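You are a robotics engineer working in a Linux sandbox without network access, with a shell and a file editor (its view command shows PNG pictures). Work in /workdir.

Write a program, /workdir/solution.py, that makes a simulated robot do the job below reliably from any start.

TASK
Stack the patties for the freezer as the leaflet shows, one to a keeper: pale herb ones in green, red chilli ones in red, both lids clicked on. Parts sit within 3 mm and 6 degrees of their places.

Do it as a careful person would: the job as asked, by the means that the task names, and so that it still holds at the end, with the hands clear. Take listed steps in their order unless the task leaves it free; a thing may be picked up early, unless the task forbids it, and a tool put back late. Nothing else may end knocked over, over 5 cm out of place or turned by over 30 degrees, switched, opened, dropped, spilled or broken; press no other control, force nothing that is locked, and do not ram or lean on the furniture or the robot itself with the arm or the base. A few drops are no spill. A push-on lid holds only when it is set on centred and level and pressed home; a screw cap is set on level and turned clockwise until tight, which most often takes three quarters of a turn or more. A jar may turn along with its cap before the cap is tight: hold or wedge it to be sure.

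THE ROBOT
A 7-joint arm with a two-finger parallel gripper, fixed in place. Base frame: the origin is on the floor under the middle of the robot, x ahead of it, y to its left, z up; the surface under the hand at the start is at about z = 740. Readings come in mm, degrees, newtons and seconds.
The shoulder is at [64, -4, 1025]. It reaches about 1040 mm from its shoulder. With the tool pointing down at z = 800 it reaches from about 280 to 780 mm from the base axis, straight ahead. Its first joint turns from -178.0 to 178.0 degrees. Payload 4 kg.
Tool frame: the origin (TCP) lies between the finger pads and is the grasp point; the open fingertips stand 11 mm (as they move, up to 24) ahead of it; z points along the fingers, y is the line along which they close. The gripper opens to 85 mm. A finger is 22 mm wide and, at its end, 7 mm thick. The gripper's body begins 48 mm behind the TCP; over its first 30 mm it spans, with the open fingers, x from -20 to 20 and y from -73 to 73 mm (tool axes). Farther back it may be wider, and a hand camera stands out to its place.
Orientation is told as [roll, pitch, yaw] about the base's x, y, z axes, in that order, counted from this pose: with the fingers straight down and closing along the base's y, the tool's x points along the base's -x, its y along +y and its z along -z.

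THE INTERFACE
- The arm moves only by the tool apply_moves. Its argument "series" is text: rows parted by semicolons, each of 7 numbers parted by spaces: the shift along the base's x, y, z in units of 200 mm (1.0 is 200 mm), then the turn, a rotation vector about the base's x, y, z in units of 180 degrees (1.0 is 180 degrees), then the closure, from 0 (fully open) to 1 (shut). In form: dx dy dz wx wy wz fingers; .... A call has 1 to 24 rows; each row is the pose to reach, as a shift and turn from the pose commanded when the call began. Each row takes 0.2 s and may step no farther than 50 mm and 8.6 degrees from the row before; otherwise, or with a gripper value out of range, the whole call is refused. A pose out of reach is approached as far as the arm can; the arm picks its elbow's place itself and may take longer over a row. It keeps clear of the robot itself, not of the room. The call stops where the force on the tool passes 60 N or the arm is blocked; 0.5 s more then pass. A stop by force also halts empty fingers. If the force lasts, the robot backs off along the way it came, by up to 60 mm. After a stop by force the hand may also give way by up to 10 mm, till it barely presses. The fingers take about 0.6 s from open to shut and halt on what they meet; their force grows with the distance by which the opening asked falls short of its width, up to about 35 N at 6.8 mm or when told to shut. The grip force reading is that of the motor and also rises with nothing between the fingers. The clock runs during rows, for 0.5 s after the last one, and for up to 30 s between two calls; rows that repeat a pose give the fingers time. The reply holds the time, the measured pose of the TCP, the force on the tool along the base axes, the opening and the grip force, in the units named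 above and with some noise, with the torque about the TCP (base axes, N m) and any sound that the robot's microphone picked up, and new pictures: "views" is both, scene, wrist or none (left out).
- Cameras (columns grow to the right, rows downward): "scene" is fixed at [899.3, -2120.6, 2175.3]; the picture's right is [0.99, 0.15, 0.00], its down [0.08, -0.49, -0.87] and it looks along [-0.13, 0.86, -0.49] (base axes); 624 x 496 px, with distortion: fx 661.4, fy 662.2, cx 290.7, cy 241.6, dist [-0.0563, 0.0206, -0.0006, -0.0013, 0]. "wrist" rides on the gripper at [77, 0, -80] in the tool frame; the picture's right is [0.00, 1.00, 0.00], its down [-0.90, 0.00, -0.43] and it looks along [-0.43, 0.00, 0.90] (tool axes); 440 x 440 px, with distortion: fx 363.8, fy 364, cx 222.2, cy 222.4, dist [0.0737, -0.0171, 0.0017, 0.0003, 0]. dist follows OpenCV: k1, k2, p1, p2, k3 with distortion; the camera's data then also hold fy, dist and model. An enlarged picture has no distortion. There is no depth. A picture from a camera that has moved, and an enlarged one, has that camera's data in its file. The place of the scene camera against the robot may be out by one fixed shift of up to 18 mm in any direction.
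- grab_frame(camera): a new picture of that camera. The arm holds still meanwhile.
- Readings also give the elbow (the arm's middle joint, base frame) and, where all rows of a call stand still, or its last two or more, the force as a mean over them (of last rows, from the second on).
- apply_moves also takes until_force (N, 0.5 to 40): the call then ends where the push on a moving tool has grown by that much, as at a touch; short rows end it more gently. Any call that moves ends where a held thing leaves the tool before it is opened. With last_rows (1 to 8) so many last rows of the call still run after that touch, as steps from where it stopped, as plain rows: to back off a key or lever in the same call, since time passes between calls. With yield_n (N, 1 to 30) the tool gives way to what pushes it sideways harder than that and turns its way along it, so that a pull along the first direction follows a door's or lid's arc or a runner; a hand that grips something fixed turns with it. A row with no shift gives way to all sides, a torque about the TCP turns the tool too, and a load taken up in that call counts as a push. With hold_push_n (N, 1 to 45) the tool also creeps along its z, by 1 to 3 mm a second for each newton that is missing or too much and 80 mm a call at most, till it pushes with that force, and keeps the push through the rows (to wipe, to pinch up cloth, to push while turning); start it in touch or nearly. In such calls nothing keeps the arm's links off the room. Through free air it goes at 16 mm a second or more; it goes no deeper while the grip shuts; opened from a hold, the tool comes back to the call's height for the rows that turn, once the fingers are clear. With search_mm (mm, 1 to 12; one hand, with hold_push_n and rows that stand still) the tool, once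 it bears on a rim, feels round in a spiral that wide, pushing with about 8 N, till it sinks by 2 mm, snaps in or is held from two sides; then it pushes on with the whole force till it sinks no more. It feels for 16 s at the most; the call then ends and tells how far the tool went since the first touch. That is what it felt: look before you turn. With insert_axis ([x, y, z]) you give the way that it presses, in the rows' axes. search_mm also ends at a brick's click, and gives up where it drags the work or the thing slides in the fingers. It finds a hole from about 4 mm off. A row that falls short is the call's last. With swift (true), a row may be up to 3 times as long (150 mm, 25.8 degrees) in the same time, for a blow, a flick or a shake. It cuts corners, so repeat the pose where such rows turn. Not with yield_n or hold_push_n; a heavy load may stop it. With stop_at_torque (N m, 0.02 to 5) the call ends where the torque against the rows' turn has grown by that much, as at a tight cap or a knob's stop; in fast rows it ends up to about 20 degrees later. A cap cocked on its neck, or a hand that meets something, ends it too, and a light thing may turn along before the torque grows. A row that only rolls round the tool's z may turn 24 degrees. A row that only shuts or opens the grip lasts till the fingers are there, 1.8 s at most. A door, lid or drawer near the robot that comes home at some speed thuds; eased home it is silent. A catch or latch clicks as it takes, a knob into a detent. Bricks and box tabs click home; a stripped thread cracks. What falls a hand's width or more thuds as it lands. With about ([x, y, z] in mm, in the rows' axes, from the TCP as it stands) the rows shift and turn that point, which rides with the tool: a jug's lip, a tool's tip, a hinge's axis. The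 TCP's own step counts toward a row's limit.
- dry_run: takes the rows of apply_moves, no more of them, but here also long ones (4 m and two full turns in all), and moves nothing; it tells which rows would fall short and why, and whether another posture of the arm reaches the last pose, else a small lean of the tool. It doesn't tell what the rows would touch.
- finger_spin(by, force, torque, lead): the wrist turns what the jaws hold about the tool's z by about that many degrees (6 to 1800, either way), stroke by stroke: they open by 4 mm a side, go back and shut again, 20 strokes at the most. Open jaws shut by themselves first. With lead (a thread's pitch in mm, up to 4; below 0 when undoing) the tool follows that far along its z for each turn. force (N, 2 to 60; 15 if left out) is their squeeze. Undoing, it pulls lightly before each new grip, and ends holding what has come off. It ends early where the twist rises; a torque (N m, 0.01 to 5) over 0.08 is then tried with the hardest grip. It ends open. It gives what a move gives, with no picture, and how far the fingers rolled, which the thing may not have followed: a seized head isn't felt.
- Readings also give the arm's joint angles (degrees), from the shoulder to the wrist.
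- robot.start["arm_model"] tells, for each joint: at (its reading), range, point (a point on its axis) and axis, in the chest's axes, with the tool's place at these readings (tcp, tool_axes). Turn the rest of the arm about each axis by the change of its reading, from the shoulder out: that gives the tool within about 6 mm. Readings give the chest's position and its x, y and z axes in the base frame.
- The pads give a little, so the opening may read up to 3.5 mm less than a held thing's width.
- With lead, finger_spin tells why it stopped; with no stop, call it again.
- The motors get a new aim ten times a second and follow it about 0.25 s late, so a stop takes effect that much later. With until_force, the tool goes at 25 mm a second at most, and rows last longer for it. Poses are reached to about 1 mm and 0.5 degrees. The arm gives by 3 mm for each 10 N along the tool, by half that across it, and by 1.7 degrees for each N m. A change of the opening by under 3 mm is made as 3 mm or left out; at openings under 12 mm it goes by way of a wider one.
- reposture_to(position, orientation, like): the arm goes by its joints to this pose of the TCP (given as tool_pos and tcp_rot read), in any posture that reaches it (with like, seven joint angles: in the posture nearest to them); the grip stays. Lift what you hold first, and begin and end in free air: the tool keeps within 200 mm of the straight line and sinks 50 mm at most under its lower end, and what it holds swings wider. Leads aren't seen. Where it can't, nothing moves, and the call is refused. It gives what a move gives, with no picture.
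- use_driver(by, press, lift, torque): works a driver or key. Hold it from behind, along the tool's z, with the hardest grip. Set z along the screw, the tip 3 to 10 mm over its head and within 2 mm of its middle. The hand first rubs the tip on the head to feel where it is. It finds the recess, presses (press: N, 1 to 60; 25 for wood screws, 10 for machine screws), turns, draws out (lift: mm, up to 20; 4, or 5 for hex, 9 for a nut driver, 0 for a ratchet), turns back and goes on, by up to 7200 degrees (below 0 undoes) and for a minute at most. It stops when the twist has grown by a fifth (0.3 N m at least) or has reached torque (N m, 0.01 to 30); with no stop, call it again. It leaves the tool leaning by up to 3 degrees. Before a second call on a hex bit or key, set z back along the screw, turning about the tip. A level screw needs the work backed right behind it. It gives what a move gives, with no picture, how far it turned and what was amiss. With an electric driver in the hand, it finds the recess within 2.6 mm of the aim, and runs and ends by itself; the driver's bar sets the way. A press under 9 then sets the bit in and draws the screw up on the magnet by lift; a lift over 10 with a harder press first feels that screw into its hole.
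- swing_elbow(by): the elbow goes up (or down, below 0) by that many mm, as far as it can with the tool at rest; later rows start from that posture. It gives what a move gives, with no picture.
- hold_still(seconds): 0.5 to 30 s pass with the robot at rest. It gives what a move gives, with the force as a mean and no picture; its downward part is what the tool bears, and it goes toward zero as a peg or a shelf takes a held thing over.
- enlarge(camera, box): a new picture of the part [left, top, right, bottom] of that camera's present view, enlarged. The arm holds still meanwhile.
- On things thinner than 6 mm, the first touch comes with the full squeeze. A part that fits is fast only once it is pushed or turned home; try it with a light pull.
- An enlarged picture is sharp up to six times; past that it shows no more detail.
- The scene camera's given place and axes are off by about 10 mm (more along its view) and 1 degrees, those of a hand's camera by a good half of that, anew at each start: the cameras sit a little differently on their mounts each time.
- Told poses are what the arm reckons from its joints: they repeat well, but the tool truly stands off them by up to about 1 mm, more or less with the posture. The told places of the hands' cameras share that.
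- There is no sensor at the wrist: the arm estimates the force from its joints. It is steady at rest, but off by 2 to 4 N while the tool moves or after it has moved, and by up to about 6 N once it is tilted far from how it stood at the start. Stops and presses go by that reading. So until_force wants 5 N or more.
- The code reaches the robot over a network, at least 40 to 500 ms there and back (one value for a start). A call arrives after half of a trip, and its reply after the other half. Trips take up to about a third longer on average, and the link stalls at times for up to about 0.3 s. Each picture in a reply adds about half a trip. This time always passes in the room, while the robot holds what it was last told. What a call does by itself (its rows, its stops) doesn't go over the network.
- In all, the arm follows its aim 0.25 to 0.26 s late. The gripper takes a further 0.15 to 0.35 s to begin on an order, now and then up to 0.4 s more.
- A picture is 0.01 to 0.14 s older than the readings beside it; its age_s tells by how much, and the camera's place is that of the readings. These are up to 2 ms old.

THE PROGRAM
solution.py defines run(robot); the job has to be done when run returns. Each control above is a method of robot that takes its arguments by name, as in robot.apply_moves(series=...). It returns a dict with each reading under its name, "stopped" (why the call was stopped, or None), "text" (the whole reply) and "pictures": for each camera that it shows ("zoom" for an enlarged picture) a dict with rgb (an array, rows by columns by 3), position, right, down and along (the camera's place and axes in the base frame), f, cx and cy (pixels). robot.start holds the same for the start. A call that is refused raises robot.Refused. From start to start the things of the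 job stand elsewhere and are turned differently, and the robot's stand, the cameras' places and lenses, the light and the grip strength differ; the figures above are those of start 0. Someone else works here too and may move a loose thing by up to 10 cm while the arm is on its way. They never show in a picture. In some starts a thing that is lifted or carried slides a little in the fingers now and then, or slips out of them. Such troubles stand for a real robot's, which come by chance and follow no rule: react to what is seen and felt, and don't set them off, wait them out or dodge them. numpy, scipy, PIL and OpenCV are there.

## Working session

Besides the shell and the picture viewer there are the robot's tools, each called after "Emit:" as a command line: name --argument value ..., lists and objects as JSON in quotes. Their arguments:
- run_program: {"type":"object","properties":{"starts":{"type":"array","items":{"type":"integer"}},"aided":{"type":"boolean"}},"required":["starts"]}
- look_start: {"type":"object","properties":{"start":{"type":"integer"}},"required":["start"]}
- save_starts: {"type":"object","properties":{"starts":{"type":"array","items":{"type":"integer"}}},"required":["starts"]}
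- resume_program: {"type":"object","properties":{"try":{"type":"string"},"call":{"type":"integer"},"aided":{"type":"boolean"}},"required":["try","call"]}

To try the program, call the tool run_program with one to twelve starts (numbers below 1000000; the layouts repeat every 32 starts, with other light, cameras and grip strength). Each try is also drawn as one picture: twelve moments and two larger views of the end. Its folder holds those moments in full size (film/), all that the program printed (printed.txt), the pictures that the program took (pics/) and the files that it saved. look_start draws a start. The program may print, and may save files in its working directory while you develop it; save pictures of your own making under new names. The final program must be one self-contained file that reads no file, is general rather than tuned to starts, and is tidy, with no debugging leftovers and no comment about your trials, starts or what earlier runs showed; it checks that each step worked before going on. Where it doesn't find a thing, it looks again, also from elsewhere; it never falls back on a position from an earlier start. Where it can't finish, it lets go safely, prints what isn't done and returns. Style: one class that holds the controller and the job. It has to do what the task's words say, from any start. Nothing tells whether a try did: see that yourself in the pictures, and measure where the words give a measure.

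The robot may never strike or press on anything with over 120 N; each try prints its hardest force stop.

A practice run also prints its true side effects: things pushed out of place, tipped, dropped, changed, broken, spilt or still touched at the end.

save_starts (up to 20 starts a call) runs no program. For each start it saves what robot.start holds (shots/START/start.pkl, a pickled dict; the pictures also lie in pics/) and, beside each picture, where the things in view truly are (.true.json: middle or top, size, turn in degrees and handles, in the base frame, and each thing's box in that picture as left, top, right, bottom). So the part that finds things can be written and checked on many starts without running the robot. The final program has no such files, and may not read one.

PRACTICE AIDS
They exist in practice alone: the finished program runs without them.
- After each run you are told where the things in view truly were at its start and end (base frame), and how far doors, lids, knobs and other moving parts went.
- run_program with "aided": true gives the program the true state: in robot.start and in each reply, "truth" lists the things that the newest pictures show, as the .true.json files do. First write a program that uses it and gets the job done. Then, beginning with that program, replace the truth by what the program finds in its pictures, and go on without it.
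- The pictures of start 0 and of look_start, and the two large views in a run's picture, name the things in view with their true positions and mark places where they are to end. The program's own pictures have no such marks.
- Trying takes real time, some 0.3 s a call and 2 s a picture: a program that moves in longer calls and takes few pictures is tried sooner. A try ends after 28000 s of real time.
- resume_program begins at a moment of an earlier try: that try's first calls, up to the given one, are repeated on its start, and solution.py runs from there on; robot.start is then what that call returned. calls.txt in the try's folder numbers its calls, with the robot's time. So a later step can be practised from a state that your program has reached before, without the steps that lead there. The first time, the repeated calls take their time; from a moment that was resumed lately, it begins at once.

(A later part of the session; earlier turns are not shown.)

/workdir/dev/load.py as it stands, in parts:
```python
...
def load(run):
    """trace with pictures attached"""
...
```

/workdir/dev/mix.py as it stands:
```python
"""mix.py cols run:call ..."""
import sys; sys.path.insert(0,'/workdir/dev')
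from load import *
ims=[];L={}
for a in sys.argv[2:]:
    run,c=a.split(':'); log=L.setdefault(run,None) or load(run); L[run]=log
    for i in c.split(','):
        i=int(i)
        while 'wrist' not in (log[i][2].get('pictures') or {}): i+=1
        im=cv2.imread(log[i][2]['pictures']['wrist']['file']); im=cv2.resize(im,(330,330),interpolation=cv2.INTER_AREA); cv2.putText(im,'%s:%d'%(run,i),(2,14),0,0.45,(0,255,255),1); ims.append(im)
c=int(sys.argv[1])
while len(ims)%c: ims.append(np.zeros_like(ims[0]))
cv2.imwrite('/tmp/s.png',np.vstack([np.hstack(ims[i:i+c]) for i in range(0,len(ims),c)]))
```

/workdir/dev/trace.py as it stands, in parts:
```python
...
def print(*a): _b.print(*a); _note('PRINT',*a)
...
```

```bash
cd /workdir; for s in 42 36; do echo "=== $s"; cut -c1-230 runs/032_start$s/notes.txt | grep -v "check_held (<>) -> False\|plan_delivery\|calibrate\|survey\|in_place\|sight_rim\| add \|clear_hand\|arrived" | head -75; done
```

```text
=== 42
   2 t   10 UNWIND [447.1, -107.2, 1120.5] [13, 13, 38, 80, -8, 89, -156] [3, 12, 4, 80, -1, 89, 1] [145.1, -0.9, 1437.1]
  19 t   78 approach <green keeper [383.8, -11.8, 776.0] tilt0 m1.00 s1.00> err [-1.2, 0.2, 0.0] tilt 0/0
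  22 t   82 pick (keeper,green) -> False 
  29 t  103 UNWIND [456.5, 34.6, 1119.4] [106, 54, 114, 116, -9, 42, -46] [6, 12, 2, 80, 0, 89, 1] [145.0, 4.1, 1437.1]
  29 t  103 stand_on_table () -> None 
  30 t  104 DROPPED ('green', 0) ('tip', -30, 60) [('green keeper', [468.0, 18.0, 770.0], 90)]
  30 t  104 PRINT green keeper: it slipped out of the fingers
  33 t  108 UNWIND [458.3, 34.3, 1120.3] [7, 12, 2, 80, 0, 89, 1] [7, 12, 2, 80, 0, 89, 1] [145.0, 4.1, 1437.1]
  39 t  131 examine ([458.3, 34.3, 1120.3],keeper,green) <green keeper [455.1, 31.2, 770.6] tilt89 m0.96 s1.00>err [-0.9, -0.2, 0.3] tilt 89/90
  39 t  131 search ('keeper', 'green') calls 5 <green keeper [455.1, 31.2, 770.6] tilt89 m0.96 s1.00> <green keeper [292.4, -21.5, 776.0] tilt0 m0.96 s1.00> <green keeper [326.3, 78.1, 776.0] tilt0 m0.91 s0.92>
  40 t  137 plan_grasp (<green keeper [455.0, 31.5, 770.6] tilt89 m0.96 s1.00>) -> (-50,66) 
  44 t  155 approach <green keeper [453.3, 32.9, 770.6] tilt89 m0.96 s1.00> err [-2.7, 1.5, 0.3] tilt 89/90
  47 t  159 pick (keeper,green) -> False 
  54 t  186 UNWIND [474.1, 19.6, 1080.5] [31, 42, 65, 62, 154, -118, -152] [3, 12, 1, 80, 0, 89, 0] [145.1, -1.0, 1436.9]
  54 t  186 stand_on_table () -> None 
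  55 t  188 search ('keeper', 'green') calls 1 <green keeper [468.9, 19.1, 776.0] tilt0 m1.00 s1.00> <green keeper [292.4, -21.4, 776.0] tilt0 m0.96 s1.00> <green keeper [326.3, 78.3, 776.0] tilt0 m0.97 s1.00>
  56 t  191 plan_grasp (<green keeper [469.1, 19.2, 776.0] tilt0 m1.00 s1.00>) -> (0,0) 
  60 t  200 approach <green keeper [468.7, 18.7, 776.0] tilt0 m1.00 s1.00> err [-1.3, -1.3, 0.0] tilt 0/0
  63 t  204 pick (keeper,green) -> True 
  69 t  214 seat () -> None depth -2.4
  72 t  221 SKIPPED ('red', 0)
  72 t  221 plan_grasp (<red keeper [329.9, -296.8, 776.0] tilt0 m1.00 s1.00>) -> (0,0) 
  76 t  230 approach <red keeper [329.7, -296.5, 776.0] tilt0 m1.00 s1.00> err [-1.3, 0.5, -0.0] tilt 0/0
  79 t  233 pick (keeper,red) -> True 
  85 t  245 seat () -> None depth -6.1
  88 t  251 plan_grasp (<green patty [591.5, -18.7, 759.0] tilt0 m1.00 s1.00>) -> (0,0) 
  90 t  258 search ('patty', 'green') calls 1 <green patty [610.1, 139.3, 765.7] tilt0 m1.00 s1.00> <green patty [369.1, 249.9, 759.0] tilt0 m1.00 s1.00> <green patty [538.3, 9.5, 759.0] tilt0 m1.00 s1.00>
  91 t  262 plan_grasp (<green patty [538.6, 9.3, 759.0] tilt0 m1.00 s1.00>) -> (0,0) 
  95 t  269 approach <green patty [538.7, 8.9, 759.0] tilt0 m1.00 s1.00> err [-0.3, -0.1, 0.5] tilt 0/0
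 100 t  275 grip_softly () -> None asked 49.40 f1.8
 102 t  278 pick (patty,green) -> True 
 117 t  306 search ('patty', 'red') calls 1 <red patty [467.2, -577.6, 759.0] tilt0 m1.00 s1.00> <red patty [485.0, -415.9, 764.0] tilt0 m1.00 s1.00> <red patty [613.7, -125.1, 759.0] tilt0 m1.00 s1.00>
 127 t  333 examine ([613.4, -124.7, 759.0],patty,red) <red patty [613.7, -125.2, 759.4] tilt3 m1.00 s1.00>err [-0.9, -0.2, 0.9] tilt 3/0
 136 t  366 UNWIND [617.6, -166.5, 1089.3] [-32, 50, -45, 30, -156, -109, 104] [-17, 12, -1, 80, 0, 88, 0] [138.9, -30.8, 1437.1]
 138 t  375 examine ([612.8, -124.8, 759.4],patty,red) <red patty [614.9, -125.6, 759.3] tilt4 m1.00 s1.00>err [-0.6, -0.3, 0.9] tilt 4/0
 148 t  404 examine ([613.7, -125.1, 759.3],patty,red) <red patty [615.2, -125.5, 759.0] tilt6 m1.00 s1.00>err [-0.7, -0.2, 0.6] tilt 6/0
 157 t  436 UNWIND [620.1, -167.2, 1085.5] [-31, 50, -44, 30, -156, -109, 105] [-14, 12, 3, 80, -1, 88, 1] [140.0, -26.1, 1437.1]
 159 t  444 examine ([614.7, -125.3, 759.0],patty,red) <red patty [614.0, -124.9, 759.4] tilt1 m1.00 s1.00>err [-0.9, -0.0, 0.9] tilt 1/0
 169 t  473 examine ([612.9, -124.7, 759.4],patty,red) <red patty [615.0, -125.7, 759.0] tilt5 m1.00 s1.00>err [-0.8, -0.4, 0.6] tilt 5/0
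 179 t  503 examine ([614.5, -125.1, 759.0],patty,red) <red patty [613.6, -125.0, 759.3] tilt3 m1.00 s1.00>err [-1.0, -0.1, 0.8] tilt 3/0
 187 t  526 UNWIND [600.0, -121.4, 1119.5] [55, 5, 74, 116, -40, 12, 40] [-12, 12, 1, 80, 0, 89, 0] [143.0, -22.9, 1436.9]
 191 t  542 examine ([612.2, -124.6, 759.3],patty,red) <red patty [615.3, -125.8, 759.0] tilt7 m1.00 s1.00>err [-0.6, -0.2, 0.6] tilt 7/0
 191 t  542 pick RAISED RuntimeError('it could not be approached')
 191 t  542 PRINT chilli patty: it could not be approached
 194 t  549 UNWIND [551.3, -110.9, 1120.2] [-9, 8, 5, 90, -1, 57, 1] [-12, 12, 1, 80, 0, 88, 1] [141.0, -23.0, 1437.2]
 202 t  568 search ('patty', 'red') calls 1 <red patty [467.2, -577.6, 759.0] tilt0 m1.00 s1.00> <red patty [485.0, -415.9, 764.0] tilt0 m1.00 s1.00> <red patty [613.7, -125.0, 759.0] tilt0 m1.00 s1.00>
 212 t  596 examine ([613.2, -124.8, 759.0],patty,red) <red patty [615.2, -124.4, 759.2] tilt7 m1.00 s1.00>err [-0.7, -0.0, 0.8] tilt 7/0
 222 t  626 examine ([614.5, -123.9, 759.2],patty,red) <red patty [613.5, -124.9, 759.4] tilt3 m1.00 s1.00>err [-1.0, -0.2, 0.9] tilt 3/0
 230 t  649 UNWIND [600.6, -121.8, 1120.0] [58, 6, 78, 116, -46, 12, 45] [-12, 12, 1, 80, 0, 89, 1] [142.0, -23.0, 1437.0]
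 234 t  664 examine ([612.4, -124.6, 759.4],patty,red) <red patty [615.5, -125.7, 759.2] tilt7 m1.00 s1.00>err [-0.5, -0.3, 0.7] tilt 7/0
 244 t  693 examine ([614.6, -125.1, 759.2],patty,red) <red patty [614.9, -125.5, 759.1] tilt4 m1.00 s1.00>err [-0.7, -0.2, 0.7] tilt 4/0
 254 t  723 examine ([614.1, -125.1, 759.1],patty,red) <red patty [615.0, -125.6, 759.2] tilt5 m1.00 s1.00>err [-0.7, -0.2, 0.7] tilt 5/0
 262 t  746 UNWIND [600.3, -122.0, 1120.2] [52, 4, 70, 116, -40, 11, 39] [-12, 12, 2, 80, 0, 88, 1] [142.1, -23.0, 1437.0]
 266 t  762 examine ([613.8, -125.4, 759.2],patty,red) <red patty [614.9, -125.3, 759.2] tilt4 m1.00 s1.00>err [-0.7, -0.2, 0.7] tilt 4/0
 276 t  791 examine ([613.9, -124.9, 759.2],patty,red) <red patty [615.2, -125.5, 759.3] tilt5 m1.00 s1.00>err [-0.6, -0.2, 0.8] tilt 5/0
 276 t  791 pick RAISED RuntimeError('it could not be approached')
 276 t  791 PRINT chilli patty: it could not be approached
 279 t  799 UNWIND [552.8, -111.1, 1119.6] [23, 10, 44, 90, -11, 59, 10] [-12, 12, 1, 79, 0, 89, 0] [144.0, -23.0, 1437.1]
 287 t  818 search ('patty', 'red') calls 1 <red patty [467.2, -577.6, 759.0] tilt0 m1.00 s1.00> <red patty [485.0, -415.9, 764.0] tilt0 m1.00 s1.00> <red patty [614.0, -125.0, 759.0] tilt0 m1.00 s1.00>
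 297 t  845 examine ([613.4, -124.4, 759.0],patty,red) <red patty [615.2, -125.5, 759.0] tilt6 m1.00 s1.00>err [-0.8, -0.3, 0.5] tilt 6/0
 306 t  878 UNWIND [619.7, -167.0, 1080.4] [-32, 51, -47, 31, -154, -109, 103] [-15, 12, 2, 80, 0, 88, 1] [140.9, -28.2, 1436.9]
 308 t  886 examine ([614.7, -125.3, 759.0],patty,red) <red patty [615.2, -125.6, 759.1] tilt6 m1.00 s1.00>err [-0.7, -0.2, 0.6] tilt 6/0
 318 t  915 examine ([614.4, -124.9, 759.1],patty,red) <red patty [614.6, -125.3, 759.1] tilt3 m1.00 s1.00>err [-0.8, -0.2, 0.6] tilt 3/0
 327 t  949 UNWIND [619.1, -167.0, 1085.3] [-32, 50, -45, 31, -156, -109, 104] [-14, 12, 4, 80, -1, 89, 1] [142.0, -26.0, 1436.8]
 329 t  957 examine ([614.0, -124.8, 759.1],patty,red) <red patty [614.2, -124.8, 759.5] tilt2 m1.00 s1.00>err [-0.7, -0.1, 1.0] tilt 2/0
 339 t  986 examine ([613.1, -124.4, 759.5],patty,red) <red patty [613.7, -125.0, 759.2] tilt3 m1.00 s1.00>err [-1.0, -0.3, 0.7] tilt 3/0
 348 t 1018 UNWIND [618.8, -166.7, 1085.1] [-32, 50, -45, 31, -155, -109, 104] [-17, 12, 0, 80, 0, 88, 0] [139.2, -30.0, 1437.2]
 350 t 1026 examine ([612.8, -124.3, 759.2],patty,red) <red patty [615.3, -125.7, 759.1] tilt6 m1.00 s1.00>err [-0.6, -0.2, 0.6] tilt 6/0
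 360 t 1056 examine ([614.2, -125.4, 759.1],patty,red) <red patty [615.5, -125.6, 759.3] tilt7 m1.00 s1.00>err [-0.5, -0.1, 0.9] tilt 7/0
 360 t 1056 pick RAISED RuntimeError('it could not be approached')
 360 t 1056 PRINT chilli patty: it could not be approached
 363 t 1064 UNWIND [553.1, -111.7, 1120.4] [24, 10, 45, 90, -11, 59, 10] [-12, 12, 1, 80, 0, 89, 0] [143.0, -24.1, 1437.0]
 371 t 1083 search ('patty', 'red') calls 1 <red patty [467.2, -577.6, 759.0] tilt0 m1.00 s1.00> <red patty [485.0, -415.9, 764.0] tilt0 m1.00 s1.00> <red patty [613.9, -125.2, 759.0] tilt0 m1.00 s1.00>
 381 t 1110 examine ([613.3, -124.6, 759.0],patty,red) <red patty [613.7, -124.9, 759.1] tilt3 m1.00 s1.00>err [-0.9, -0.1, 0.7] tilt 3/0
 391 t 1140 examine ([612.7, -124.5, 759.1],patty,red) <red patty [615.2, -125.7, 759.4] tilt6 m1.00 s1.00>err [-0.7, -0.3, 1.0] tilt 6/0
=== 36
   2 t   10 UNWIND [492.7, 138.1, 1120.5] [-10, 26, -48, 68, 19, 94, 147] [-2, 12, -2, 79, 0, 89, 0] [147.2, -7.8, 1436.9]
  19 t   80 approach <green keeper [394.1, 257.3, 776.0] tilt0 m1.00 s1.00> err [-0.9, 0.3, -0.0] tilt 0/0
  22 t   84 pick (keeper,green) -> False 
  29 t  112 UNWIND [398.5, 311.4, 1119.3] [76, 3, 0, 120, -107, -57, 68] [41, 12, -2, 80, 0, 89, 0] [128.1, 52.1, 1436.8]
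  29 t  112 stand_on_table () -> None 
  30 t  113 DROPPED ('green', 0) ('tip', -30, 60) [('green keeper', [415.0, 315.0, 770.0], 90), ('green keeper', [316.0, 320.0, 758.0], 0)]
  30 t  113 PRINT green keeper: it slipped out of the fingers
  33 t  117 UNWIND [354.4, 271.0, 1119.7] [41, 12, -2, 80, 0, 89, 0] [41, 12, -2, 80, 0, 89, 0] [128.1, 52.1, 1436.8]
  39 t  141 examine ([354.4, 271.0, 1119.7],keeper,green) <green keeper [396.5, 313.5, 770.2] tilt90 m0.92 s1.00>err [-0.7, 0.8, 0.2] tilt 90/90
  39 t  141 search ('keeper', 'green') calls 5 <green keeper [396.5, 313.5, 770.2] tilt90 m0.92 s1.00> <green keeper [315.5, 320.8, 776.0] tilt0 m0.97 s1.00> <green keeper [216.3, 484.8, 776.0] tilt0 m0.97 s1.00>
  40 t  147 plan_grasp (<green keeper [396.3, 313.3, 770.2] tilt90 m0.92 s1.00>) -> (-40,54) 
  44 t  160 approach <green keeper [395.3, 313.8, 770.2] tilt90 m0.92 s1.00> err [-1.9, 1.1, 0.2] tilt 90/90
  47 t  165 pick (keeper,green) -> False 
  54 t  182 UNWIND [422.6, 317.2, 985.9] [53, 53, 45, 50, -32, 117, 5] [41, 12, 0, 80, 0, 89, 0] [128.0, 52.1, 1436.9]
  54 t  182 stand_on_table () -> None 
  55 t  185 search ('keeper', 'green') calls 1 <green keeper [417.6, 315.6, 776.0] tilt0 m1.00 s1.00> <green keeper [315.5, 320.3, 776.0] tilt0 m0.97 s1.00> <green keeper [216.3, 484.8, 776.0] tilt0 m0.97 s1.00>
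  56 t  188 plan_grasp (<green keeper [417.2, 316.0, 776.0] tilt0 m1.00 s1.00>) -> (0,0) 
  60 t  198 approach <green keeper [417.1, 315.8, 776.0] tilt0 m1.00 s1.00> err [-0.9, 0.8, -0.0] tilt 0/0
  63 t  202 pick (keeper,green) -> True 
  69 t  215 seat () -> None depth -6.1
  76 t  231 approach <red keeper [613.6, 50.5, 776.0] tilt0 m1.00 s1.00> err [-1.4, 1.5, -0.0] tilt 0/0
  79 t  235 pick (keeper,red) -> False 
  86 t  252 UNWIND [432.1, 325.3, 955.3] [42, 54, 4, 46, -2, 111, 2] [41, 12, 0, 80, 0, 89, 0] [128.1, 52.0, 1436.8]
  86 t  252 stand_on_table () -> None 
  87 t  253 DROPPED ('red', 0) ('tip', 60, -30) [('red keeper', [419.0, 313.0, 770.0], 90)]
  87 t  253 PRINT red keeper: it slipped out of the fingers
  90 t  257 UNWIND [360.9, 263.4, 1120.2] [41, 12, 0, 80, 0, 89, 0] [41, 12, 0, 80, 0, 89, 0] [129.1, 52.0, 1437.0]
  97 t  283 examine ([360.9, 263.4, 1120.1],keeper,red) <red keeper [432.5, 326.2, 770.5] tilt90 m0.98 s1.00>err [-0.1, 1.4, 0.4] tilt 90/90
  97 t  283 search ('keeper', 'red') calls 5 <red keeper [432.5, 326.2, 770.5] tilt90 m0.98 s1.00> <red keeper [674.4, -13.3, 776.0] tilt0 m0.98 s1.00> <red keeper [792.1, -119.1, 776.0] tilt0 m0.97 s1.00>
  98 t  290 plan_grasp (<red keeper [432.1, 326.1, 770.5] tilt90 m0.98 s1.00>) -> (0,-30) 
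 102 t  300 approach <red keeper [432.4, 325.8, 770.5] tilt90 m0.98 s1.00> err [-0.2, 1.0, 0.4] tilt 90/90
 105 t  304 pick (keeper,red) -> False 
 112 t  325 UNWIND [610.4, 56.5, 1120.7] [71, 48, 75, 79, 12, 64, -78] [8, 12, 2, 80, 0, 89, 0] [145.9, 5.9, 1437.1]
 112 t  325 stand_on_table () -> None 
 113 t  328 search ('keeper', 'red') calls 1 <red keeper [614.0, 49.3, 776.0] tilt0 m1.00 s1.00> <red keeper [674.3, -13.0, 776.0] tilt0 m0.98 s1.00> <red keeper [792.1, -119.1, 776.0] tilt0 m0.97 s1.00>
 114 t  331 plan_grasp (<red keeper [614.3, 49.8, 776.0] tilt0 m1.00 s1.00>) -> (0,0) 
 118 t  340 approach <red keeper [614.0, 49.6, 776.0] tilt0 m1.00 s1.00> err [-1.0, 0.6, -0.0] tilt 0/0
 121 t  345 pick (keeper,red) -> True 
 127 t  357 seat () -> None depth -5.8
 130 t  364 plan_grasp (<green patty [447.6, 409.9, 765.8] tilt0 m1.00 s1.00>) -> (0,0) 
 134 t  373 approach <green patty [448.5, 410.5, 765.8] tilt0 m1.00 s1.00> err [-0.5, 0.5, 1.3] tilt 0/2
 142 t  384 grip_softly () -> None asked 49.40 f0.7
 144 t  387 pick (patty,green) -> True 
 157 t  414 approach <red patty [773.5, 222.4, 759.0] tilt0 m1.00 s1.00> err [-1.5, 0.4, 0.5] tilt 0/0
 159 t  416 grip_softly () -> None asked 49.40 f1.7
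 161 t  419 pick (patty,red) -> False 
 165 t  428 DROPPED ('red', 1) ('at', 54, 955, 0) [('chilli patty', [971.0, 270.0, 749.0], 0)]
 165 t  428 PRINT chilli patty: it slipped out of the fingers
 168 t  436 UNWIND [959.9, 273.7, 1025.1] [18, 63, 4, 28, -5, 35, 2] [18, 12, 1, 80, 0, 89, 0] [142.1, 20.8, 1437.1]
 174 t  460 examine ([960.4, 274.0, 766.9],patty,red) 
 198 t  560 search ('patty', 'red') calls 29 <red patty [636.4, 356.4, 759.0] tilt0 m1.00 s1.00> <red patty [910.6, 161.9, 759.0] tilt0 m1.00 s1.00>
 200 t  567 plan_grasp (<red patty [635.1, 357.3, 759.0] tilt0 m1.00 s1.00>) -> (0,0) 
 204 t  576 approach <red patty [635.4, 357.2, 759.0] tilt0 m1.00 s1.00> err [0.4, 0.2, 0.5] tilt 0/0
 206 t  578 grip_softly () -> None asked 49.40 f0.6
 208 t  581 pick (patty,red) -> True 
 217 t  600 plan_grasp (<green keeper [315.3, 320.5, 776.0] tilt0 m1.00 s1.00>) -> (0,0) 
 221 t  609 approach <green keeper [315.2, 320.3, 776.0] tilt0 m1.00 s1.00> err [-0.8, 0.3, 0.0] tilt 0/0
 224 t  613 pick (keeper,green) -> True 
 227 t  620 DROPPED ('green', 2) ('rim', 36, 90, 22) [('green keeper', [552.0, 274.0, 770.0], 0), ('green keeper', [513.0, 326.0, 766.0], 22)]
 227 t  620 PRINT green keeper: it slipped out of the fingers
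 230 t  626 UNWIND [533.6, 306.0, 1120.3] [24, 40, -26, 38, 17, 104, -7] [32, 12, -1, 79, 0, 89, 0] [135.1, 41.1, 1437.0]
 232 t  633 search ('keeper', 'green') calls 1 <green keeper [215.5, 484.9, 776.0] tilt0 m0.97 s1.00> <green keeper [506.5, 331.8, 776.0] tilt0 m0.85 s1.00>
 233 t  636 plan_grasp (<green keeper [508.8, 329.8, 776.0] tilt0 m0.85 s1.00>) -> (-51,0) 
 235 t  645 search ('keeper', 'green') calls 1 <green keeper [215.5, 484.9, 776.0] tilt0 m0.97 s1.00> <green keeper [507.9, 330.3, 776.0] tilt0 m0.95 s0.97>
 236 t  648 plan_grasp (<green keeper [508.6, 329.8, 776.0] tilt0 m0.95 s0.97>) -> (-51,0) 
 241 t  667 examine ([508.6, 329.8, 776.0],keeper,green) <green keeper [507.5, 330.5, 782.6] tilt21 m0.94 s1.00>err [-0.3, 0.5, -0.1] tilt 21/22
 242 t  674 plan_grasp (<green keeper [507.5, 330.5, 782.6] tilt21 m0.94 s1.00>) -> (110,0) 
 247 t  688 approach <green keeper [507.7, 330.1, 782.6] tilt21 m0.94 s1.00> err [-0.1, 0.2, -0.1] tilt 21/22
 250 t  693 pick (keeper,green) -> True 
 257 t  709 seat () -> None depth -4.3
 260 t  717 plan_grasp (<red keeper [674.1, -12.9, 776.0] tilt0 m1.00 s1.00>) -> (0,0) 
 264 t  726 approach <red keeper [673.9, -12.5, 776.0] tilt0 m1.00 s1.00> err [-1.1, 0.5, -0.0] tilt 0/0
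 267 t  730 pick (keeper,red) -> True 
 273 t  743 seat () -> None depth -5.8
 276 t  751 plan_grasp (<green patty [520.7, 500.8, 766.0] tilt0 m1.00 s1.00>) -> (0,0) 
```

```bash
cd /workdir && OMP_NUM_THREADS=1 python3 - <<'E'
import pickle
L=pickle.load(open('/workdir/runs/032_start42/trace.pkl','rb'))
for i in range(110,138):
    k,kw,r=L[i]
    print(i,k,{a:b for a,b in kw.items() if a!='series'},r['tool_pos'],r['tcp_rot'],r['contact_force'],r['ft_torque'],[round(j) for j in r['joint angles']],(r['stopped'] or '')[:60])
E
for s in 36 38; do echo "=== $s"; cut -c1-230 runs/032_start$s/notes.txt | grep -v "check_held (<>) -> False\|plan_delivery\|calibrate\|survey\|in_place\|sight_rim\| add \|clear_hand\|arrived\|UNWIND\|grip_softly\|pick (" | tail -n +$([ $s = 36 ] && echo 55 || echo 1) | head -90; done
```

```text
110 apply_moves {'views': 'wrist'} [474.8, -121.7, 876.4] [0.0, -0.1, 163.6] [0.4, 1.3, -0.8] [-0.26, 0.05, -0.09] [-12, 28, 6, 104, -4, 48, 4] 
111 apply_moves {'views': 'wrist'} [568.0, -114.9, 897.4] [0.0, 20.1, 167.0] [-1.7, 1.3, -0.7] [-0.33, -0.1, 0.0] [-10, 26, 4, 107, -5, 27, 4] 
112 apply_moves {'views': 'wrist'} [600.9, -122.9, 814.4] [-0.2, 53.8, 167.1] [0.0, 6.1, 0.3] [-0.65, -0.11, -0.41] [-18, 47, -6, 133, -2, -54, 5] 
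113 apply_moves {'views': 'wrist'} [600.3, -120.9, 784.5] [0.5, 54.0, 167.7] [0.5, 3.3, -3.1] [-0.69, -0.32, -0.2] [-16, 53, -5, 133, -2, -60, 5] 
114 apply_moves {} [600.4, -121.9, 784.5] [-0.6, 54.3, 166.7] [-1.2, 4.3, -1.2] [-0.6, -0.22, -0.36] [-17, 53, -6, 133, -2, -60, 5] 
115 apply_moves {'until_force': 7} [600.3, -121.8, 781.8] [-0.4, 53.9, 166.8] [1.5, 3.0, -1.5] [-0.57, 0.02, -0.27] [-17, 54, -5, 133, -2, -60, 5] stopped in row 3: the force on the tool changed by as much a
116 apply_moves {} [600.4, -121.5, 831.9] [-0.5, 54.0, 166.8] [0.2, 4.8, -1.2] [-0.64, -0.15, -0.53] [-17, 44, -6, 134, -2, -52, 5] 
117 apply_moves {'views': 'wrist'} [565.3, -115.1, 1038.1] [0.0, 20.0, 167.3] [-0.6, 1.5, -0.1] [-0.32, 0.02, 0.03] [-9, 16, 5, 93, -2, 51, 2] 
118 apply_moves {'views': 'wrist'} [567.9, -114.7, 897.2] [0.0, 20.0, 167.3] [0.4, 0.2, 0.4] [-0.15, 0.03, 0.05] [-10, 26, 4, 107, -4, 27, 4] 
119 apply_moves {'views': 'wrist'} [600.3, -122.4, 815.1] [0.1, 54.2, 167.4] [-1.1, 3.7, -1.6] [-0.55, -0.14, -0.02] [-17, 48, -5, 134, -2, -55, 5] 
120 apply_moves {'views': 'wrist'} [599.7, -121.2, 784.3] [0.0, 53.9, 167.3] [-0.6, 1.3, -3.6] [-0.54, -0.52, 0.15] [-17, 53, -5, 133, -2, -60, 5] 
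121 apply_moves {} [601.2, -122.2, 784.4] [0.0, 53.9, 167.3] [-0.5, 2.6, -1.1] [-0.69, -0.11, -0.04] [-17, 53, -5, 133, -2, -60, 5] 
122 apply_moves {'until_force': 7} [600.8, -122.0, 780.9] [0.1, 53.6, 167.4] [-1.3, 5.5, -1.4] [-0.67, -0.22, -0.39] [-17, 53, -5, 132, -2, -59, 5] stopped in row 3: the force on the tool changed by as much a
123 apply_moves {} [601.0, -121.8, 831.1] [0.0, 53.9, 167.3] [1.0, 5.3, -1.8] [-0.7, -0.07, -0.69] [-17, 44, -5, 134, -2, -52, 5] 
124 apply_moves {'views': 'wrist'} [618.6, -167.2, 920.0] [0.2, -10.0, 97.6] [0.5, 1.8, 0.8] [-0.45, 0.24, -0.02] [-2, 51, 46, 61, -41, 88, -40] 
125 apply_moves {} [632.7, -111.4, 919.9] [-0.2, -10.1, -163.6] [-1.6, -0.4, 0.0] [-0.06, -0.19, 0.05] [2, 52, 30, 52, -17, 88, 37] 
126 apply_moves {'views': 'wrist'} [636.5, -89.1, 919.7] [0.0, -10.0, -122.9] [-2.8, -0.9, 0.1] [-0.16, -0.61, 0.14] [6, 48, 24, 60, -8, 78, 70] 
127 apply_moves {'views': 'wrist'} [552.2, -111.0, 913.8] [0.0, 25.4, 167.4] [0.6, 2.0, -2.6] [-0.42, 0.07, 0.07] [12, 23, 32, 115, -36, 23, 34] 
128 apply_moves {'views': 'wrist'} [567.0, -114.6, 897.1] [0.3, 19.7, 167.5] [0.8, 1.5, -0.1] [-0.41, 0.11, 0.17] [12, 29, 35, 108, -33, 32, 30] 
129 apply_moves {'views': 'wrist'} [600.6, -121.7, 816.1] [-0.2, 53.9, 166.8] [-2.0, 5.0, -2.6] [-0.72, -0.46, -0.3] [-38, 54, -34, 133, -16, -59, 32] 
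130 apply_moves {'views': 'wrist'} [599.8, -121.6, 783.9] [-0.6, 54.4, 167.1] [-1.1, 4.1, -1.5] [-0.63, -0.31, -0.02] [-37, 60, -32, 132, -11, -64, 32] 
131 apply_moves {} [599.8, -122.5, 783.9] [-0.3, 53.9, 167.3] [-0.1, 2.8, -1.4] [-0.52, -0.19, -0.1] [-37, 60, -32, 132, -12, -63, 32] 
132 apply_moves {'until_force': 7} [600.8, -122.4, 781.2] [-0.2, 53.8, 167.4] [-0.1, 2.5, -0.7] [-0.46, 0.03, -0.08] [-37, 60, -32, 132, -12, -62, 32] stopped in row 3: the force on the tool changed by as much a
133 apply_moves {} [600.4, -122.3, 831.1] [0.6, 53.9, 167.5] [-1.0, 3.3, -3.1] [-0.67, -0.48, -0.34] [-37, 50, -34, 133, -17, -56, 31] 
134 apply_moves {'views': 'wrist'} [617.9, -167.1, 920.5] [-0.4, -10.1, 97.4] [2.2, 2.5, 0.6] [-0.58, 0.39, 0.08] [-38, 52, -39, 60, -160, -80, 103] 
135 apply_moves {} [617.6, -166.5, 1089.3] [-0.4, -10.1, 97.4] [0.9, 0.1, -0.1] [-0.19, 0.21, 0.07] [-32, 50, -45, 30, -156, -109, 104] 
136 reposture_to {'position': [443.1815158495443, -114.7690111103403, 1120.0], 'like': [np.float64(-16.673801641602267), 10, 0, 80, 0, 90, 0], 'orientation': [0.0, 0.0, 163.32619835839773]} [443.6, -114.9, 1120.2] [0.1, 0.2, 163.2] [1.6, 2.2, 0.5] [-0.35, 0.33, 0.13] [-17, 12, -1, 80, 0, 88, 0] 
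137 apply_moves {'views': 'wrist'} [635.5, -88.7, 919.5] [-0.2, -10.4, -122.6] [-0.7, 1.2, -2.7] [-0.31, -0.04, 0.09] [-9, 47, -11, 59, 17, 80, 54] 
=== 36
 304 t  806 DROPPED ('red', 3) ('rim', 33, 180, 22) [('chilli patty', [639.0, 207.0, 770.0], 0)]
 304 t  806 PRINT chilli patty: it slipped out of the fingers
 313 t  835 examine ([600.5, 193.9, 868.0],patty,red) 
 323 t  876 examine ([976.0, 255.2, 755.0],patty,red) 
 354 t 1003 search ('patty', 'red') calls 46 <red patty [346.9, 182.6, 759.0] tilt0 m1.00 s1.00>
 356 t 1011 plan_grasp (<red patty [346.5, 183.2, 759.0] tilt0 m1.00 s1.00>) -> (0,0) 
 360 t 1019 approach <red patty [346.5, 183.4, 759.0] tilt0 m1.00 s1.00> err [-0.5, 0.4, 0.5] tilt 0/0
 361 t 1021 EVENT stopped in row 1: the held thing left the tool; the commanded pose is now the measured one [] [346.3, 183.0, 769.0] [0.7, 0.4, 0.5]
 377 t 1052 plan_grasp (<green keeper [215.1, 484.7, 776.0] tilt0 m1.00 s1.00>) -> (0,0) 
 381 t 1061 approach <green keeper [215.2, 484.5, 776.0] tilt0 m1.00 s1.00> err [-0.8, 0.5, -0.0] tilt 0/0
 391 t 1083 seat () -> None depth -6.0
 394 t 1090 plan_grasp (<red keeper [792.2, -119.1, 776.0] tilt0 m1.00 s1.00>) -> (0,12) 
 398 t 1099 approach <red keeper [792.0, -118.8, 776.0] tilt0 m1.00 s1.00> err [-1.0, 1.2, -0.0] tilt 0/0
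 405 t 1113 DROPPED ('red', 4) ('rim', 34, 180, 15) [('red keeper', [641.0, 209.0, 800.0], 0), ('red keeper', [590.0, 195.0, 782.0], 77)]
 405 t 1113 PRINT red keeper: it slipped out of the fingers
 414 t 1142 examine ([607.0, 197.1, 869.9],keeper,red) 
 451 t 1298 pick RAISED LookupError('no red keeper was found')
 451 t 1298 PRINT Stopped: no red keeper was found. Not stacked: herb patty, green lid, red keeper, chilli patty, red lid.
=== 38
  19 t   74 approach <green keeper [368.6, 314.0, 776.0] tilt0 m1.00 s1.00> err [0.6, -0.0, -0.0] tilt 0/0
  29 t  104 stand_on_table () -> None 
  30 t  105 DROPPED ('green', 0) ('tip', -30, 60) [('green keeper', [497.0, 165.0, 770.0], 90)]
  30 t  105 PRINT green keeper: it slipped out of the fingers
  39 t  132 examine ([431.6, 148.3, 1120.4],keeper,green) <green keeper [479.8, 169.3, 769.2] tilt90 m0.89 s1.00>err [0.3, 0.2, -0.8] tilt 90/90
  39 t  132 search ('keeper', 'green') calls 5 <green keeper [479.8, 169.3, 769.2] tilt90 m0.89 s1.00> <green keeper [263.9, 490.7, 776.0] tilt0 m0.97 s1.00> <green keeper [284.2, 348.5, 776.0] tilt0 m0.85 s1.00>
  40 t  138 plan_grasp (<green keeper [479.5, 168.8, 769.2] tilt90 m0.89 s1.00>) -> (-40,60) 
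  44 t  149 approach <green keeper [479.5, 169.3, 769.2] tilt90 m0.89 s1.00> err [0.0, 0.2, -0.8] tilt 90/90
  54 t  172 stand_on_table () -> None 
  55 t  174 search ('keeper', 'green') calls 1 <green keeper [497.3, 159.5, 776.0] tilt0 m1.00 s1.00> <green keeper [263.9, 490.7, 776.0] tilt0 m0.97 s1.00> <green keeper [284.2, 348.5, 776.0] tilt0 m0.85 s1.00>
  56 t  177 plan_grasp (<green keeper [497.5, 159.8, 776.0] tilt0 m1.00 s1.00>) -> (0,0) 
  60 t  185 approach <green keeper [497.6, 159.9, 776.0] tilt0 m1.00 s1.00> err [0.6, -0.1, -0.0] tilt 0/0
  69 t  202 seat () -> None depth -6.0
  76 t  216 approach <red keeper [732.7, 253.9, 776.0] tilt0 m1.00 s1.00> err [0.7, -0.1, -0.0] tilt 0/0
  86 t  236 stand_on_table () -> None 
  87 t  238 DROPPED ('red', 0) ('tip', 60, -30) [('red keeper', [497.0, 165.0, 770.0], 90)]
  87 t  238 PRINT red keeper: it slipped out of the fingers
  96 t  265 examine ([435.8, 137.4, 1120.0],keeper,red) <red keeper [513.8, 171.4, 770.0] tilt90 m0.97 s1.00>err [-0.2, 0.3, -0.0] tilt 90/90
  96 t  265 search ('keeper', 'red') calls 5 <red keeper [513.8, 171.4, 770.0] tilt90 m0.97 s1.00> <red keeper [612.6, 108.3, 776.0] tilt0 m0.97 s1.00> <red keeper [804.6, -116.2, 776.0] tilt0 m0.86 s1.00>
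  97 t  270 plan_grasp (<red keeper [514.1, 171.7, 770.0] tilt90 m0.97 s1.00>) -> (0,-24) 
 101 t  280 approach <red keeper [513.5, 171.4, 770.0] tilt90 m0.97 s1.00> err [-0.4, 0.3, -0.0] tilt 90/90
 111 t  310 stand_on_table () -> None 
 112 t  313 search ('keeper', 'red') calls 1 <red keeper [538.8, 142.9, 776.0] tilt0 m1.00 s1.00> <red keeper [612.6, 108.6, 776.0] tilt0 m0.97 s1.00> <red keeper [804.6, -116.2, 776.0] tilt0 m0.86 s1.00>
 113 t  316 plan_grasp (<red keeper [538.9, 142.8, 776.0] tilt0 m1.00 s1.00>) -> (0,0) 
 117 t  324 approach <red keeper [538.9, 143.1, 776.0] tilt0 m1.00 s1.00> err [0.9, 0.1, -0.0] tilt 0/0
 126 t  340 seat () -> None depth -5.6
 129 t  346 plan_grasp (<green patty [618.9, 448.3, 759.0] tilt0 m1.00 s1.00>) -> (0,6) 
 133 t  353 approach <green patty [619.1, 448.5, 759.0] tilt0 m1.00 s1.00> err [1.1, 0.5, 0.5] tilt 0/0
 150 t  382 approach <red patty [875.2, 238.2, 759.0] tilt0 m1.00 s1.00> err [0.2, 0.2, 0.5] tilt 0/0
 158 t  395 DROPPED ('red', 1) ('at', 54, 955, 0) [('chilli patty', [969.0, 259.0, 749.0], 0)]
 158 t  395 PRINT chilli patty: it slipped out of the fingers
 167 t  426 examine ([963.7, 264.2, 767.3],patty,red) 
 193 t  526 search ('patty', 'red') calls 31 <red patty [709.1, -28.1, 759.0] tilt0 m1.00 s1.00> <red patty [790.1, 79.4, 764.0] tilt0 m1.00 s1.00>
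 195 t  534 plan_grasp (<red patty [790.1, 79.2, 764.0] tilt0 m1.00 s1.00>) -> (0,6) 
 199 t  542 approach <red patty [790.0, 79.3, 764.0] tilt0 m1.00 s1.00> err [-0.0, -0.7, 0.5] tilt 0/0
 212 t  565 plan_grasp (<green keeper [284.4, 348.7, 776.0] tilt0 m1.00 s1.00>) -> (0,0) 
 216 t  573 approach <green keeper [284.4, 349.0, 776.0] tilt0 m1.00 s1.00> err [0.4, -0.0, -0.0] tilt 0/0
 222 t  584 DROPPED ('green', 2) ('rim', 36, 90, 22) [('green keeper', [534.0, 370.0, 770.0], 0), ('green keeper', [493.0, 433.0, 770.0], 90)]
 222 t  584 PRINT green keeper: it slipped out of the fingers
 231 t  612 examine ([512.4, 400.0, 844.6],keeper,green) <green keeper [481.4, 446.6, 768.8] tilt90 m0.92 s1.00>err [0.6, 0.3, -1.3] tilt 90/90
 231 t  612 search ('keeper', 'green') calls 5 <green keeper [481.4, 446.6, 768.8] tilt90 m0.92 s1.00> <green keeper [263.8, 490.9, 776.0] tilt0 m0.98 s1.00>
 232 t  619 plan_grasp (<green keeper [481.9, 446.6, 768.8] tilt90 m0.92 s1.00>) -> (-90,66) 
 237 t  632 approach <green keeper [481.8, 446.2, 768.8] tilt90 m0.92 s1.00> err [1.0, -0.1, -1.3] tilt 90/90
 247 t  653 stand_on_table () -> None 
 248 t  655 search ('keeper', 'green') calls 1 <green keeper [498.8, 159.0, 776.0] tilt0 m1.00 s1.00> <green keeper [263.8, 490.9, 776.0] tilt0 m0.98 s1.00>
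 249 t  658 plan_grasp (<green keeper [498.6, 159.2, 776.0] tilt0 m1.00 s1.00>) -> (0,0) 
 253 t  667 approach <green keeper [498.7, 159.1, 776.0] tilt0 m1.00 s1.00> err [0.7, 0.1, -0.0] tilt 0/0
 262 t  683 seat () -> None depth -5.9
 265 t  690 plan_grasp (<red keeper [612.4, 108.4, 776.0] tilt0 m0.97 s1.00>) -> (0,0) 
 269 t  698 approach <red keeper [612.3, 108.6, 776.0] tilt0 m0.97 s1.00> err [0.3, 0.6, -0.0] tilt 0/0
 278 t  714 seat () -> None depth -6.1
 281 t  721 plan_grasp (<green patty [467.5, 510.7, 764.0] tilt0 m1.00 s1.00>) -> (0,0) 
 285 t  729 approach <green patty [467.0, 510.9, 764.0] tilt0 m1.00 s1.00> err [-0.0, 0.9, 0.5] tilt 0/0
 298 t  751 plan_grasp (<red patty [708.6, -27.6, 759.0] tilt0 m1.00 s1.00>) -> (0,0) 
 302 t  759 approach <red patty [708.6, -27.5, 759.0] tilt0 m1.00 s1.00> err [0.6, 0.5, 0.5] tilt 0/0
 309 t  770 DROPPED ('red', 3) ('rim', 33, 180, 22) [('chilli patty', [608.0, 293.0, 770.0], 0)]
 309 t  770 PRINT chilli patty: it slipped out of the fingers
 318 t  798 examine ([581.8, 276.9, 869.0],patty,red) 
 322 t  813 examine ([526.9, 121.0, 755.0],patty,red) <red patty [528.2, 116.9, 758.9] tilt1 m1.00 s1.00>err [0.1, 0.7, 0.4] tilt 1/0
 358 t  960 search ('patty', 'red') calls 45 <red patty [528.3, 117.0, 758.9] tilt1 m1.00 s1.00>
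 360 t  967 plan_grasp (<red patty [528.4, 116.6, 758.9] tilt1 m1.00 s1.00>) -> (0,0) 
 364 t  976 approach <red patty [528.4, 116.7, 758.9] tilt1 m1.00 s1.00> err [0.3, 0.5, 0.4] tilt 1/0
 377 t  998 plan_grasp (<green keeper [263.6, 490.8, 776.0] tilt0 m0.98 s1.00>) -> (0,0) 
 381 t 1006 approach <green keeper [263.4, 490.8, 776.0] tilt0 m0.98 s1.00> err [0.4, -0.2, -0.0] tilt 0/0
 390 t 1024 seat () -> None depth -6.0
 394 t 1034 plan_grasp (<red keeper [804.0, -115.7, 776.0] tilt0 m1.00 s1.00>) -> (0,12) 
 398 t 1042 approach <red keeper [803.9, -115.6, 776.0] tilt0 m1.00 s1.00> err [-0.1, 0.4, -0.0] tilt 0/0
 405 t 1056 DROPPED ('red', 4) ('rim', 34, 180, 15) [('red keeper', [610.0, 292.0, 770.0], 0), ('red keeper', [611.0, 292.0, 800.0], 0), ('red keeper', [559.0, 264.0, 781.0], 93)]
 405 t 1056 PRINT red keeper: it slipped out of the fingers
 414 t 1083 examine ([579.4, 275.6, 869.2],keeper,red) <red keeper [544.1, 255.0, 779.4] tilt93 m0.93 s1.00>err [0.6, 0.0, -0.8] tilt 93/93
 414 t 1083 search ('keeper', 'red') calls 5 <red keeper [544.1, 255.0, 779.4] tilt93 m0.93 s1.00>
 415 t 1091 plan_grasp (<red keeper [544.2, 255.1, 779.4] tilt93 m0.93 s1.00>) -> (0,60) 
 419 t 1100 approach <red keeper [544.3, 254.9, 779.4] tilt93 m0.93 s1.00> err [0.9, -0.0, -0.8] tilt 93/93
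 429 t 1121 stand_on_table () -> None 
 430 t 1124 search ('keeper', 'red') calls 1 <red keeper [497.9, 160.2, 776.0] tilt0 m1.00 s1.00>
 431 t 1127 plan_grasp (<red keeper [498.2, 160.2, 776.0] tilt0 m1.00 s1.00>) -> (0,0) 
 435 t 1136 approach <red keeper [498.1, 160.2, 776.0] tilt0 m1.00 s1.00> err [0.1, 0.2, -0.0] tilt 0/0
 439 t 1143 check_held (<>) -> True w58.9 f15.9 err [-0.1, 0.4, -0.3] tilt 0/0
 444 t 1152 seat () -> None depth -5.9
 448 t 1162 plan_grasp (<green patty [269.2, 655.0, 759.0] tilt0 m1.00 s1.00>) -> (0,0) 
 452 t 1171 approach <green patty [269.0, 654.9, 759.0] tilt0 m1.00 s1.00> err [-0.0, 0.9, 0.5] tilt 0/0
 460 t 1186 DROPPED ('green', 5) ('rim', 32, 200, 15) [('herb patty', [384.0, 321.0, 749.0], 180), ('herb patty', [533.0, 372.0, 800.0], 0), ('herb patty', [535.0, 371.0, 770.0], 0)]
 460 t 1186 PRINT herb patty: it slipped out of the fingers
 465 t 1198 search ('patty', 'green') calls 1 <green patty [384.4, 320.8, 759.0] tilt0 m1.00 s1.00>
 466 t 1202 plan_grasp (<green patty [384.2, 321.3, 759.0] tilt0 m1.00 s1.00>) -> (0,0) 
 470 t 1210 approach <green patty [384.4, 321.6, 759.0] tilt0 m1.00 s1.00> err [0.4, 0.6, 0.5] tilt 0/180
 516 t 1364 pick RAISED LookupError('no chilli patty was found')
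 516 t 1364 PRINT Stopped: no chilli patty was found. Not stacked: green lid, chilli patty, red lid.
```

```bash
cd /workdir/dev; python3 mix.py 4 032_start36:170,172,173,174 032_start38:163,165,166,167 032_start36:409,412,413,414; cd ..; OMP_NUM_THREADS=1 python3 - <<'E'
import pickle,glob,numpy as np
rows=[]
for f in sorted(glob.glob('/workdir/runs/0[23][0126789]_*/trace.pkl')):
    if f.split('/')[-2][:3] in('020','021','022'): continue
    L=pickle.load(open(f,'rb'))
    for i,(k,kw,r) in enumerate(L):
        if 'until_force' in kw and r['stopped']:
            s=[list(map(float,x.split())) for x in kw['series'].split(';')]
            rows.append((kw['until_force'],round(-s[0][2]*200,1),round(r['contact_force'][2]-L[i-1][2]['contact_force'][2],1),round(L[i-1][2]['tool_pos'][2]-r['tool_pos'][2],1),round(-s[-1][2]*200,1),r['tcp_rot'][1],f.split('/')[-2],i))
rows.sort(key=lambda x:x[2]); print(len(rows))
for r in rows[::max(1,len(rows)//45)]: print(r)
print([r for r in rows if r[0]==7 and 'start42' not in r[6]])
E
```

```text
280
(5, 3.9, -2.8, 35.7, 35.0, -0.1, '029_start15', 287)
(6, 1.3, -1.2, 5.1, 12.0, -30.1, '032_start38', 51)
(6, 0.9, -0.9, 9.8, 15.0, 0.3, '028_start12', 43)
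(6, 0.9, -0.6, 8.8, 15.0, 0.0, '026_start3', 118)
(7, 3.8, -0.3, 2.7, 19.2, 53.9, '032_start42', 115)
(7, 3.7, -0.2, 2.4, 18.4, 53.7, '032_start42', 513)
(6, 0.9, 0.0, 9.6, 15.0, 0.5, '027_start6', 93)
(7, 3.8, 0.0, 3.8, 19.1, 53.6, '032_start42', 660)
(6, 0.9, 0.1, 7.7, 15.0, -0.2, '027_start4', 263)
(6, 0.9, 0.2, 9.2, 15.0, 35.7, '027_start10', 93)
(6, 1.3, 0.3, 6.1, 12.0, -30.0, '031_start36', 49)
(7, 3.8, 0.4, 3.7, 19.1, 53.6, '032_start42', 271)
(6, 0.9, 0.5, 9.9, 15.0, -0.1, '027_start10', 195)
(6, 0.9, 0.5, 9.0, 15.0, 0.1, '032_start36', 272)
(6, 0.9, 0.6, 9.0, 15.0, -0.4, '028_start13', 46)
(6, 0.9, 0.7, 8.4, 15.0, 0.2, '027_start4', 127)
(6, 0.9, 0.7, 8.7, 15.0, 0.1, '031_start36', 70)
(7, 3.9, 0.7, 4.0, 19.4, 53.5, '032_start42', 904)
(6, 0.9, 0.8, 9.2, 15.0, 12.0, '027_start6', 177)
(6, 0.9, 0.8, 9.3, 15.0, -0.1, '029_start34', 45)
(6, 0.9, 0.8, 9.0, 15.0, -0.2, '032_start38', 277)
(6, 0.9, 0.9, 6.7, 15.0, -0.2, '028_start12', 262)
(6, 0.9, 1.0, 8.5, 15.0, -0.2, '026_start2', 43)
(6, 0.9, 1.0, 8.2, 15.0, 0.0, '027_start8', 234)
(6, 0.9, 1.0, 8.8, 15.0, 0.0, '028_start42', 159)
(7, 3.6, 1.0, 2.6, 18.0, 53.7, '032_start42', 334)
(6, 0.9, 1.1, 6.1, 15.0, 5.9, '027_start6', 43)
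(7, 3.7, 1.1, 2.4, 18.6, 54.2, '032_start42', 554)
(6, 0.9, 1.2, 8.7, 15.0, -0.2, '027_start7', 27)
(6, 0.9, 1.3, 8.0, 15.0, -0.3, '027_start3', 233)
(6, 1.3, 1.3, 7.9, 12.0, 59.5, '031_start36', 26)
(6, 0.9, 1.4, 8.8, 15.0, 0.3, '028_start13', 184)
(7, 3.8, 1.4, 3.5, 18.8, 53.5, '032_start42', 681)
(6, 0.9, 1.5, 9.5, 15.0, 0.0, '028_start12', 27)
(7, 3.8, 1.5, 4.0, 19.2, 53.6, '032_start42', 239)
(6, 0.9, 1.6, 8.9, 15.0, 0.4, '029_start34', 269)
(7, 3.8, 1.6, 3.7, 19.0, 53.7, '032_start42', 429)
(6, 1.3, 1.7, 9.6, 12.0, 60.4, '031_start38', 31)
(6, 1.3, 1.8, 4.9, 12.0, -24.2, '032_start42', 51)
(6, 0.9, 1.9, 9.0, 15.0, 0.2, '028_start14', 43)
(7, 3.8, 1.9, 2.9, 18.8, 53.7, '032_start42', 586)
(6, 1.3, 2.0, 7.2, 12.0, 59.5, '032_start36', 26)
(7, 3.7, 2.1, 2.4, 18.5, 53.8, '032_start42', 883)
(7, 3.9, 2.4, 3.8, 19.3, 53.8, '032_start42', 576)
(6, 0.9, 2.6, 9.6, 15.0, 0.4, '032_start38', 443)
(7, 3.7, 3.0, 3.0, 18.6, 53.7, '032_start42', 851)
(6, 0.9, 3.9, 9.5, 15.0, 6.2, '026_start0', 168)
[]
```

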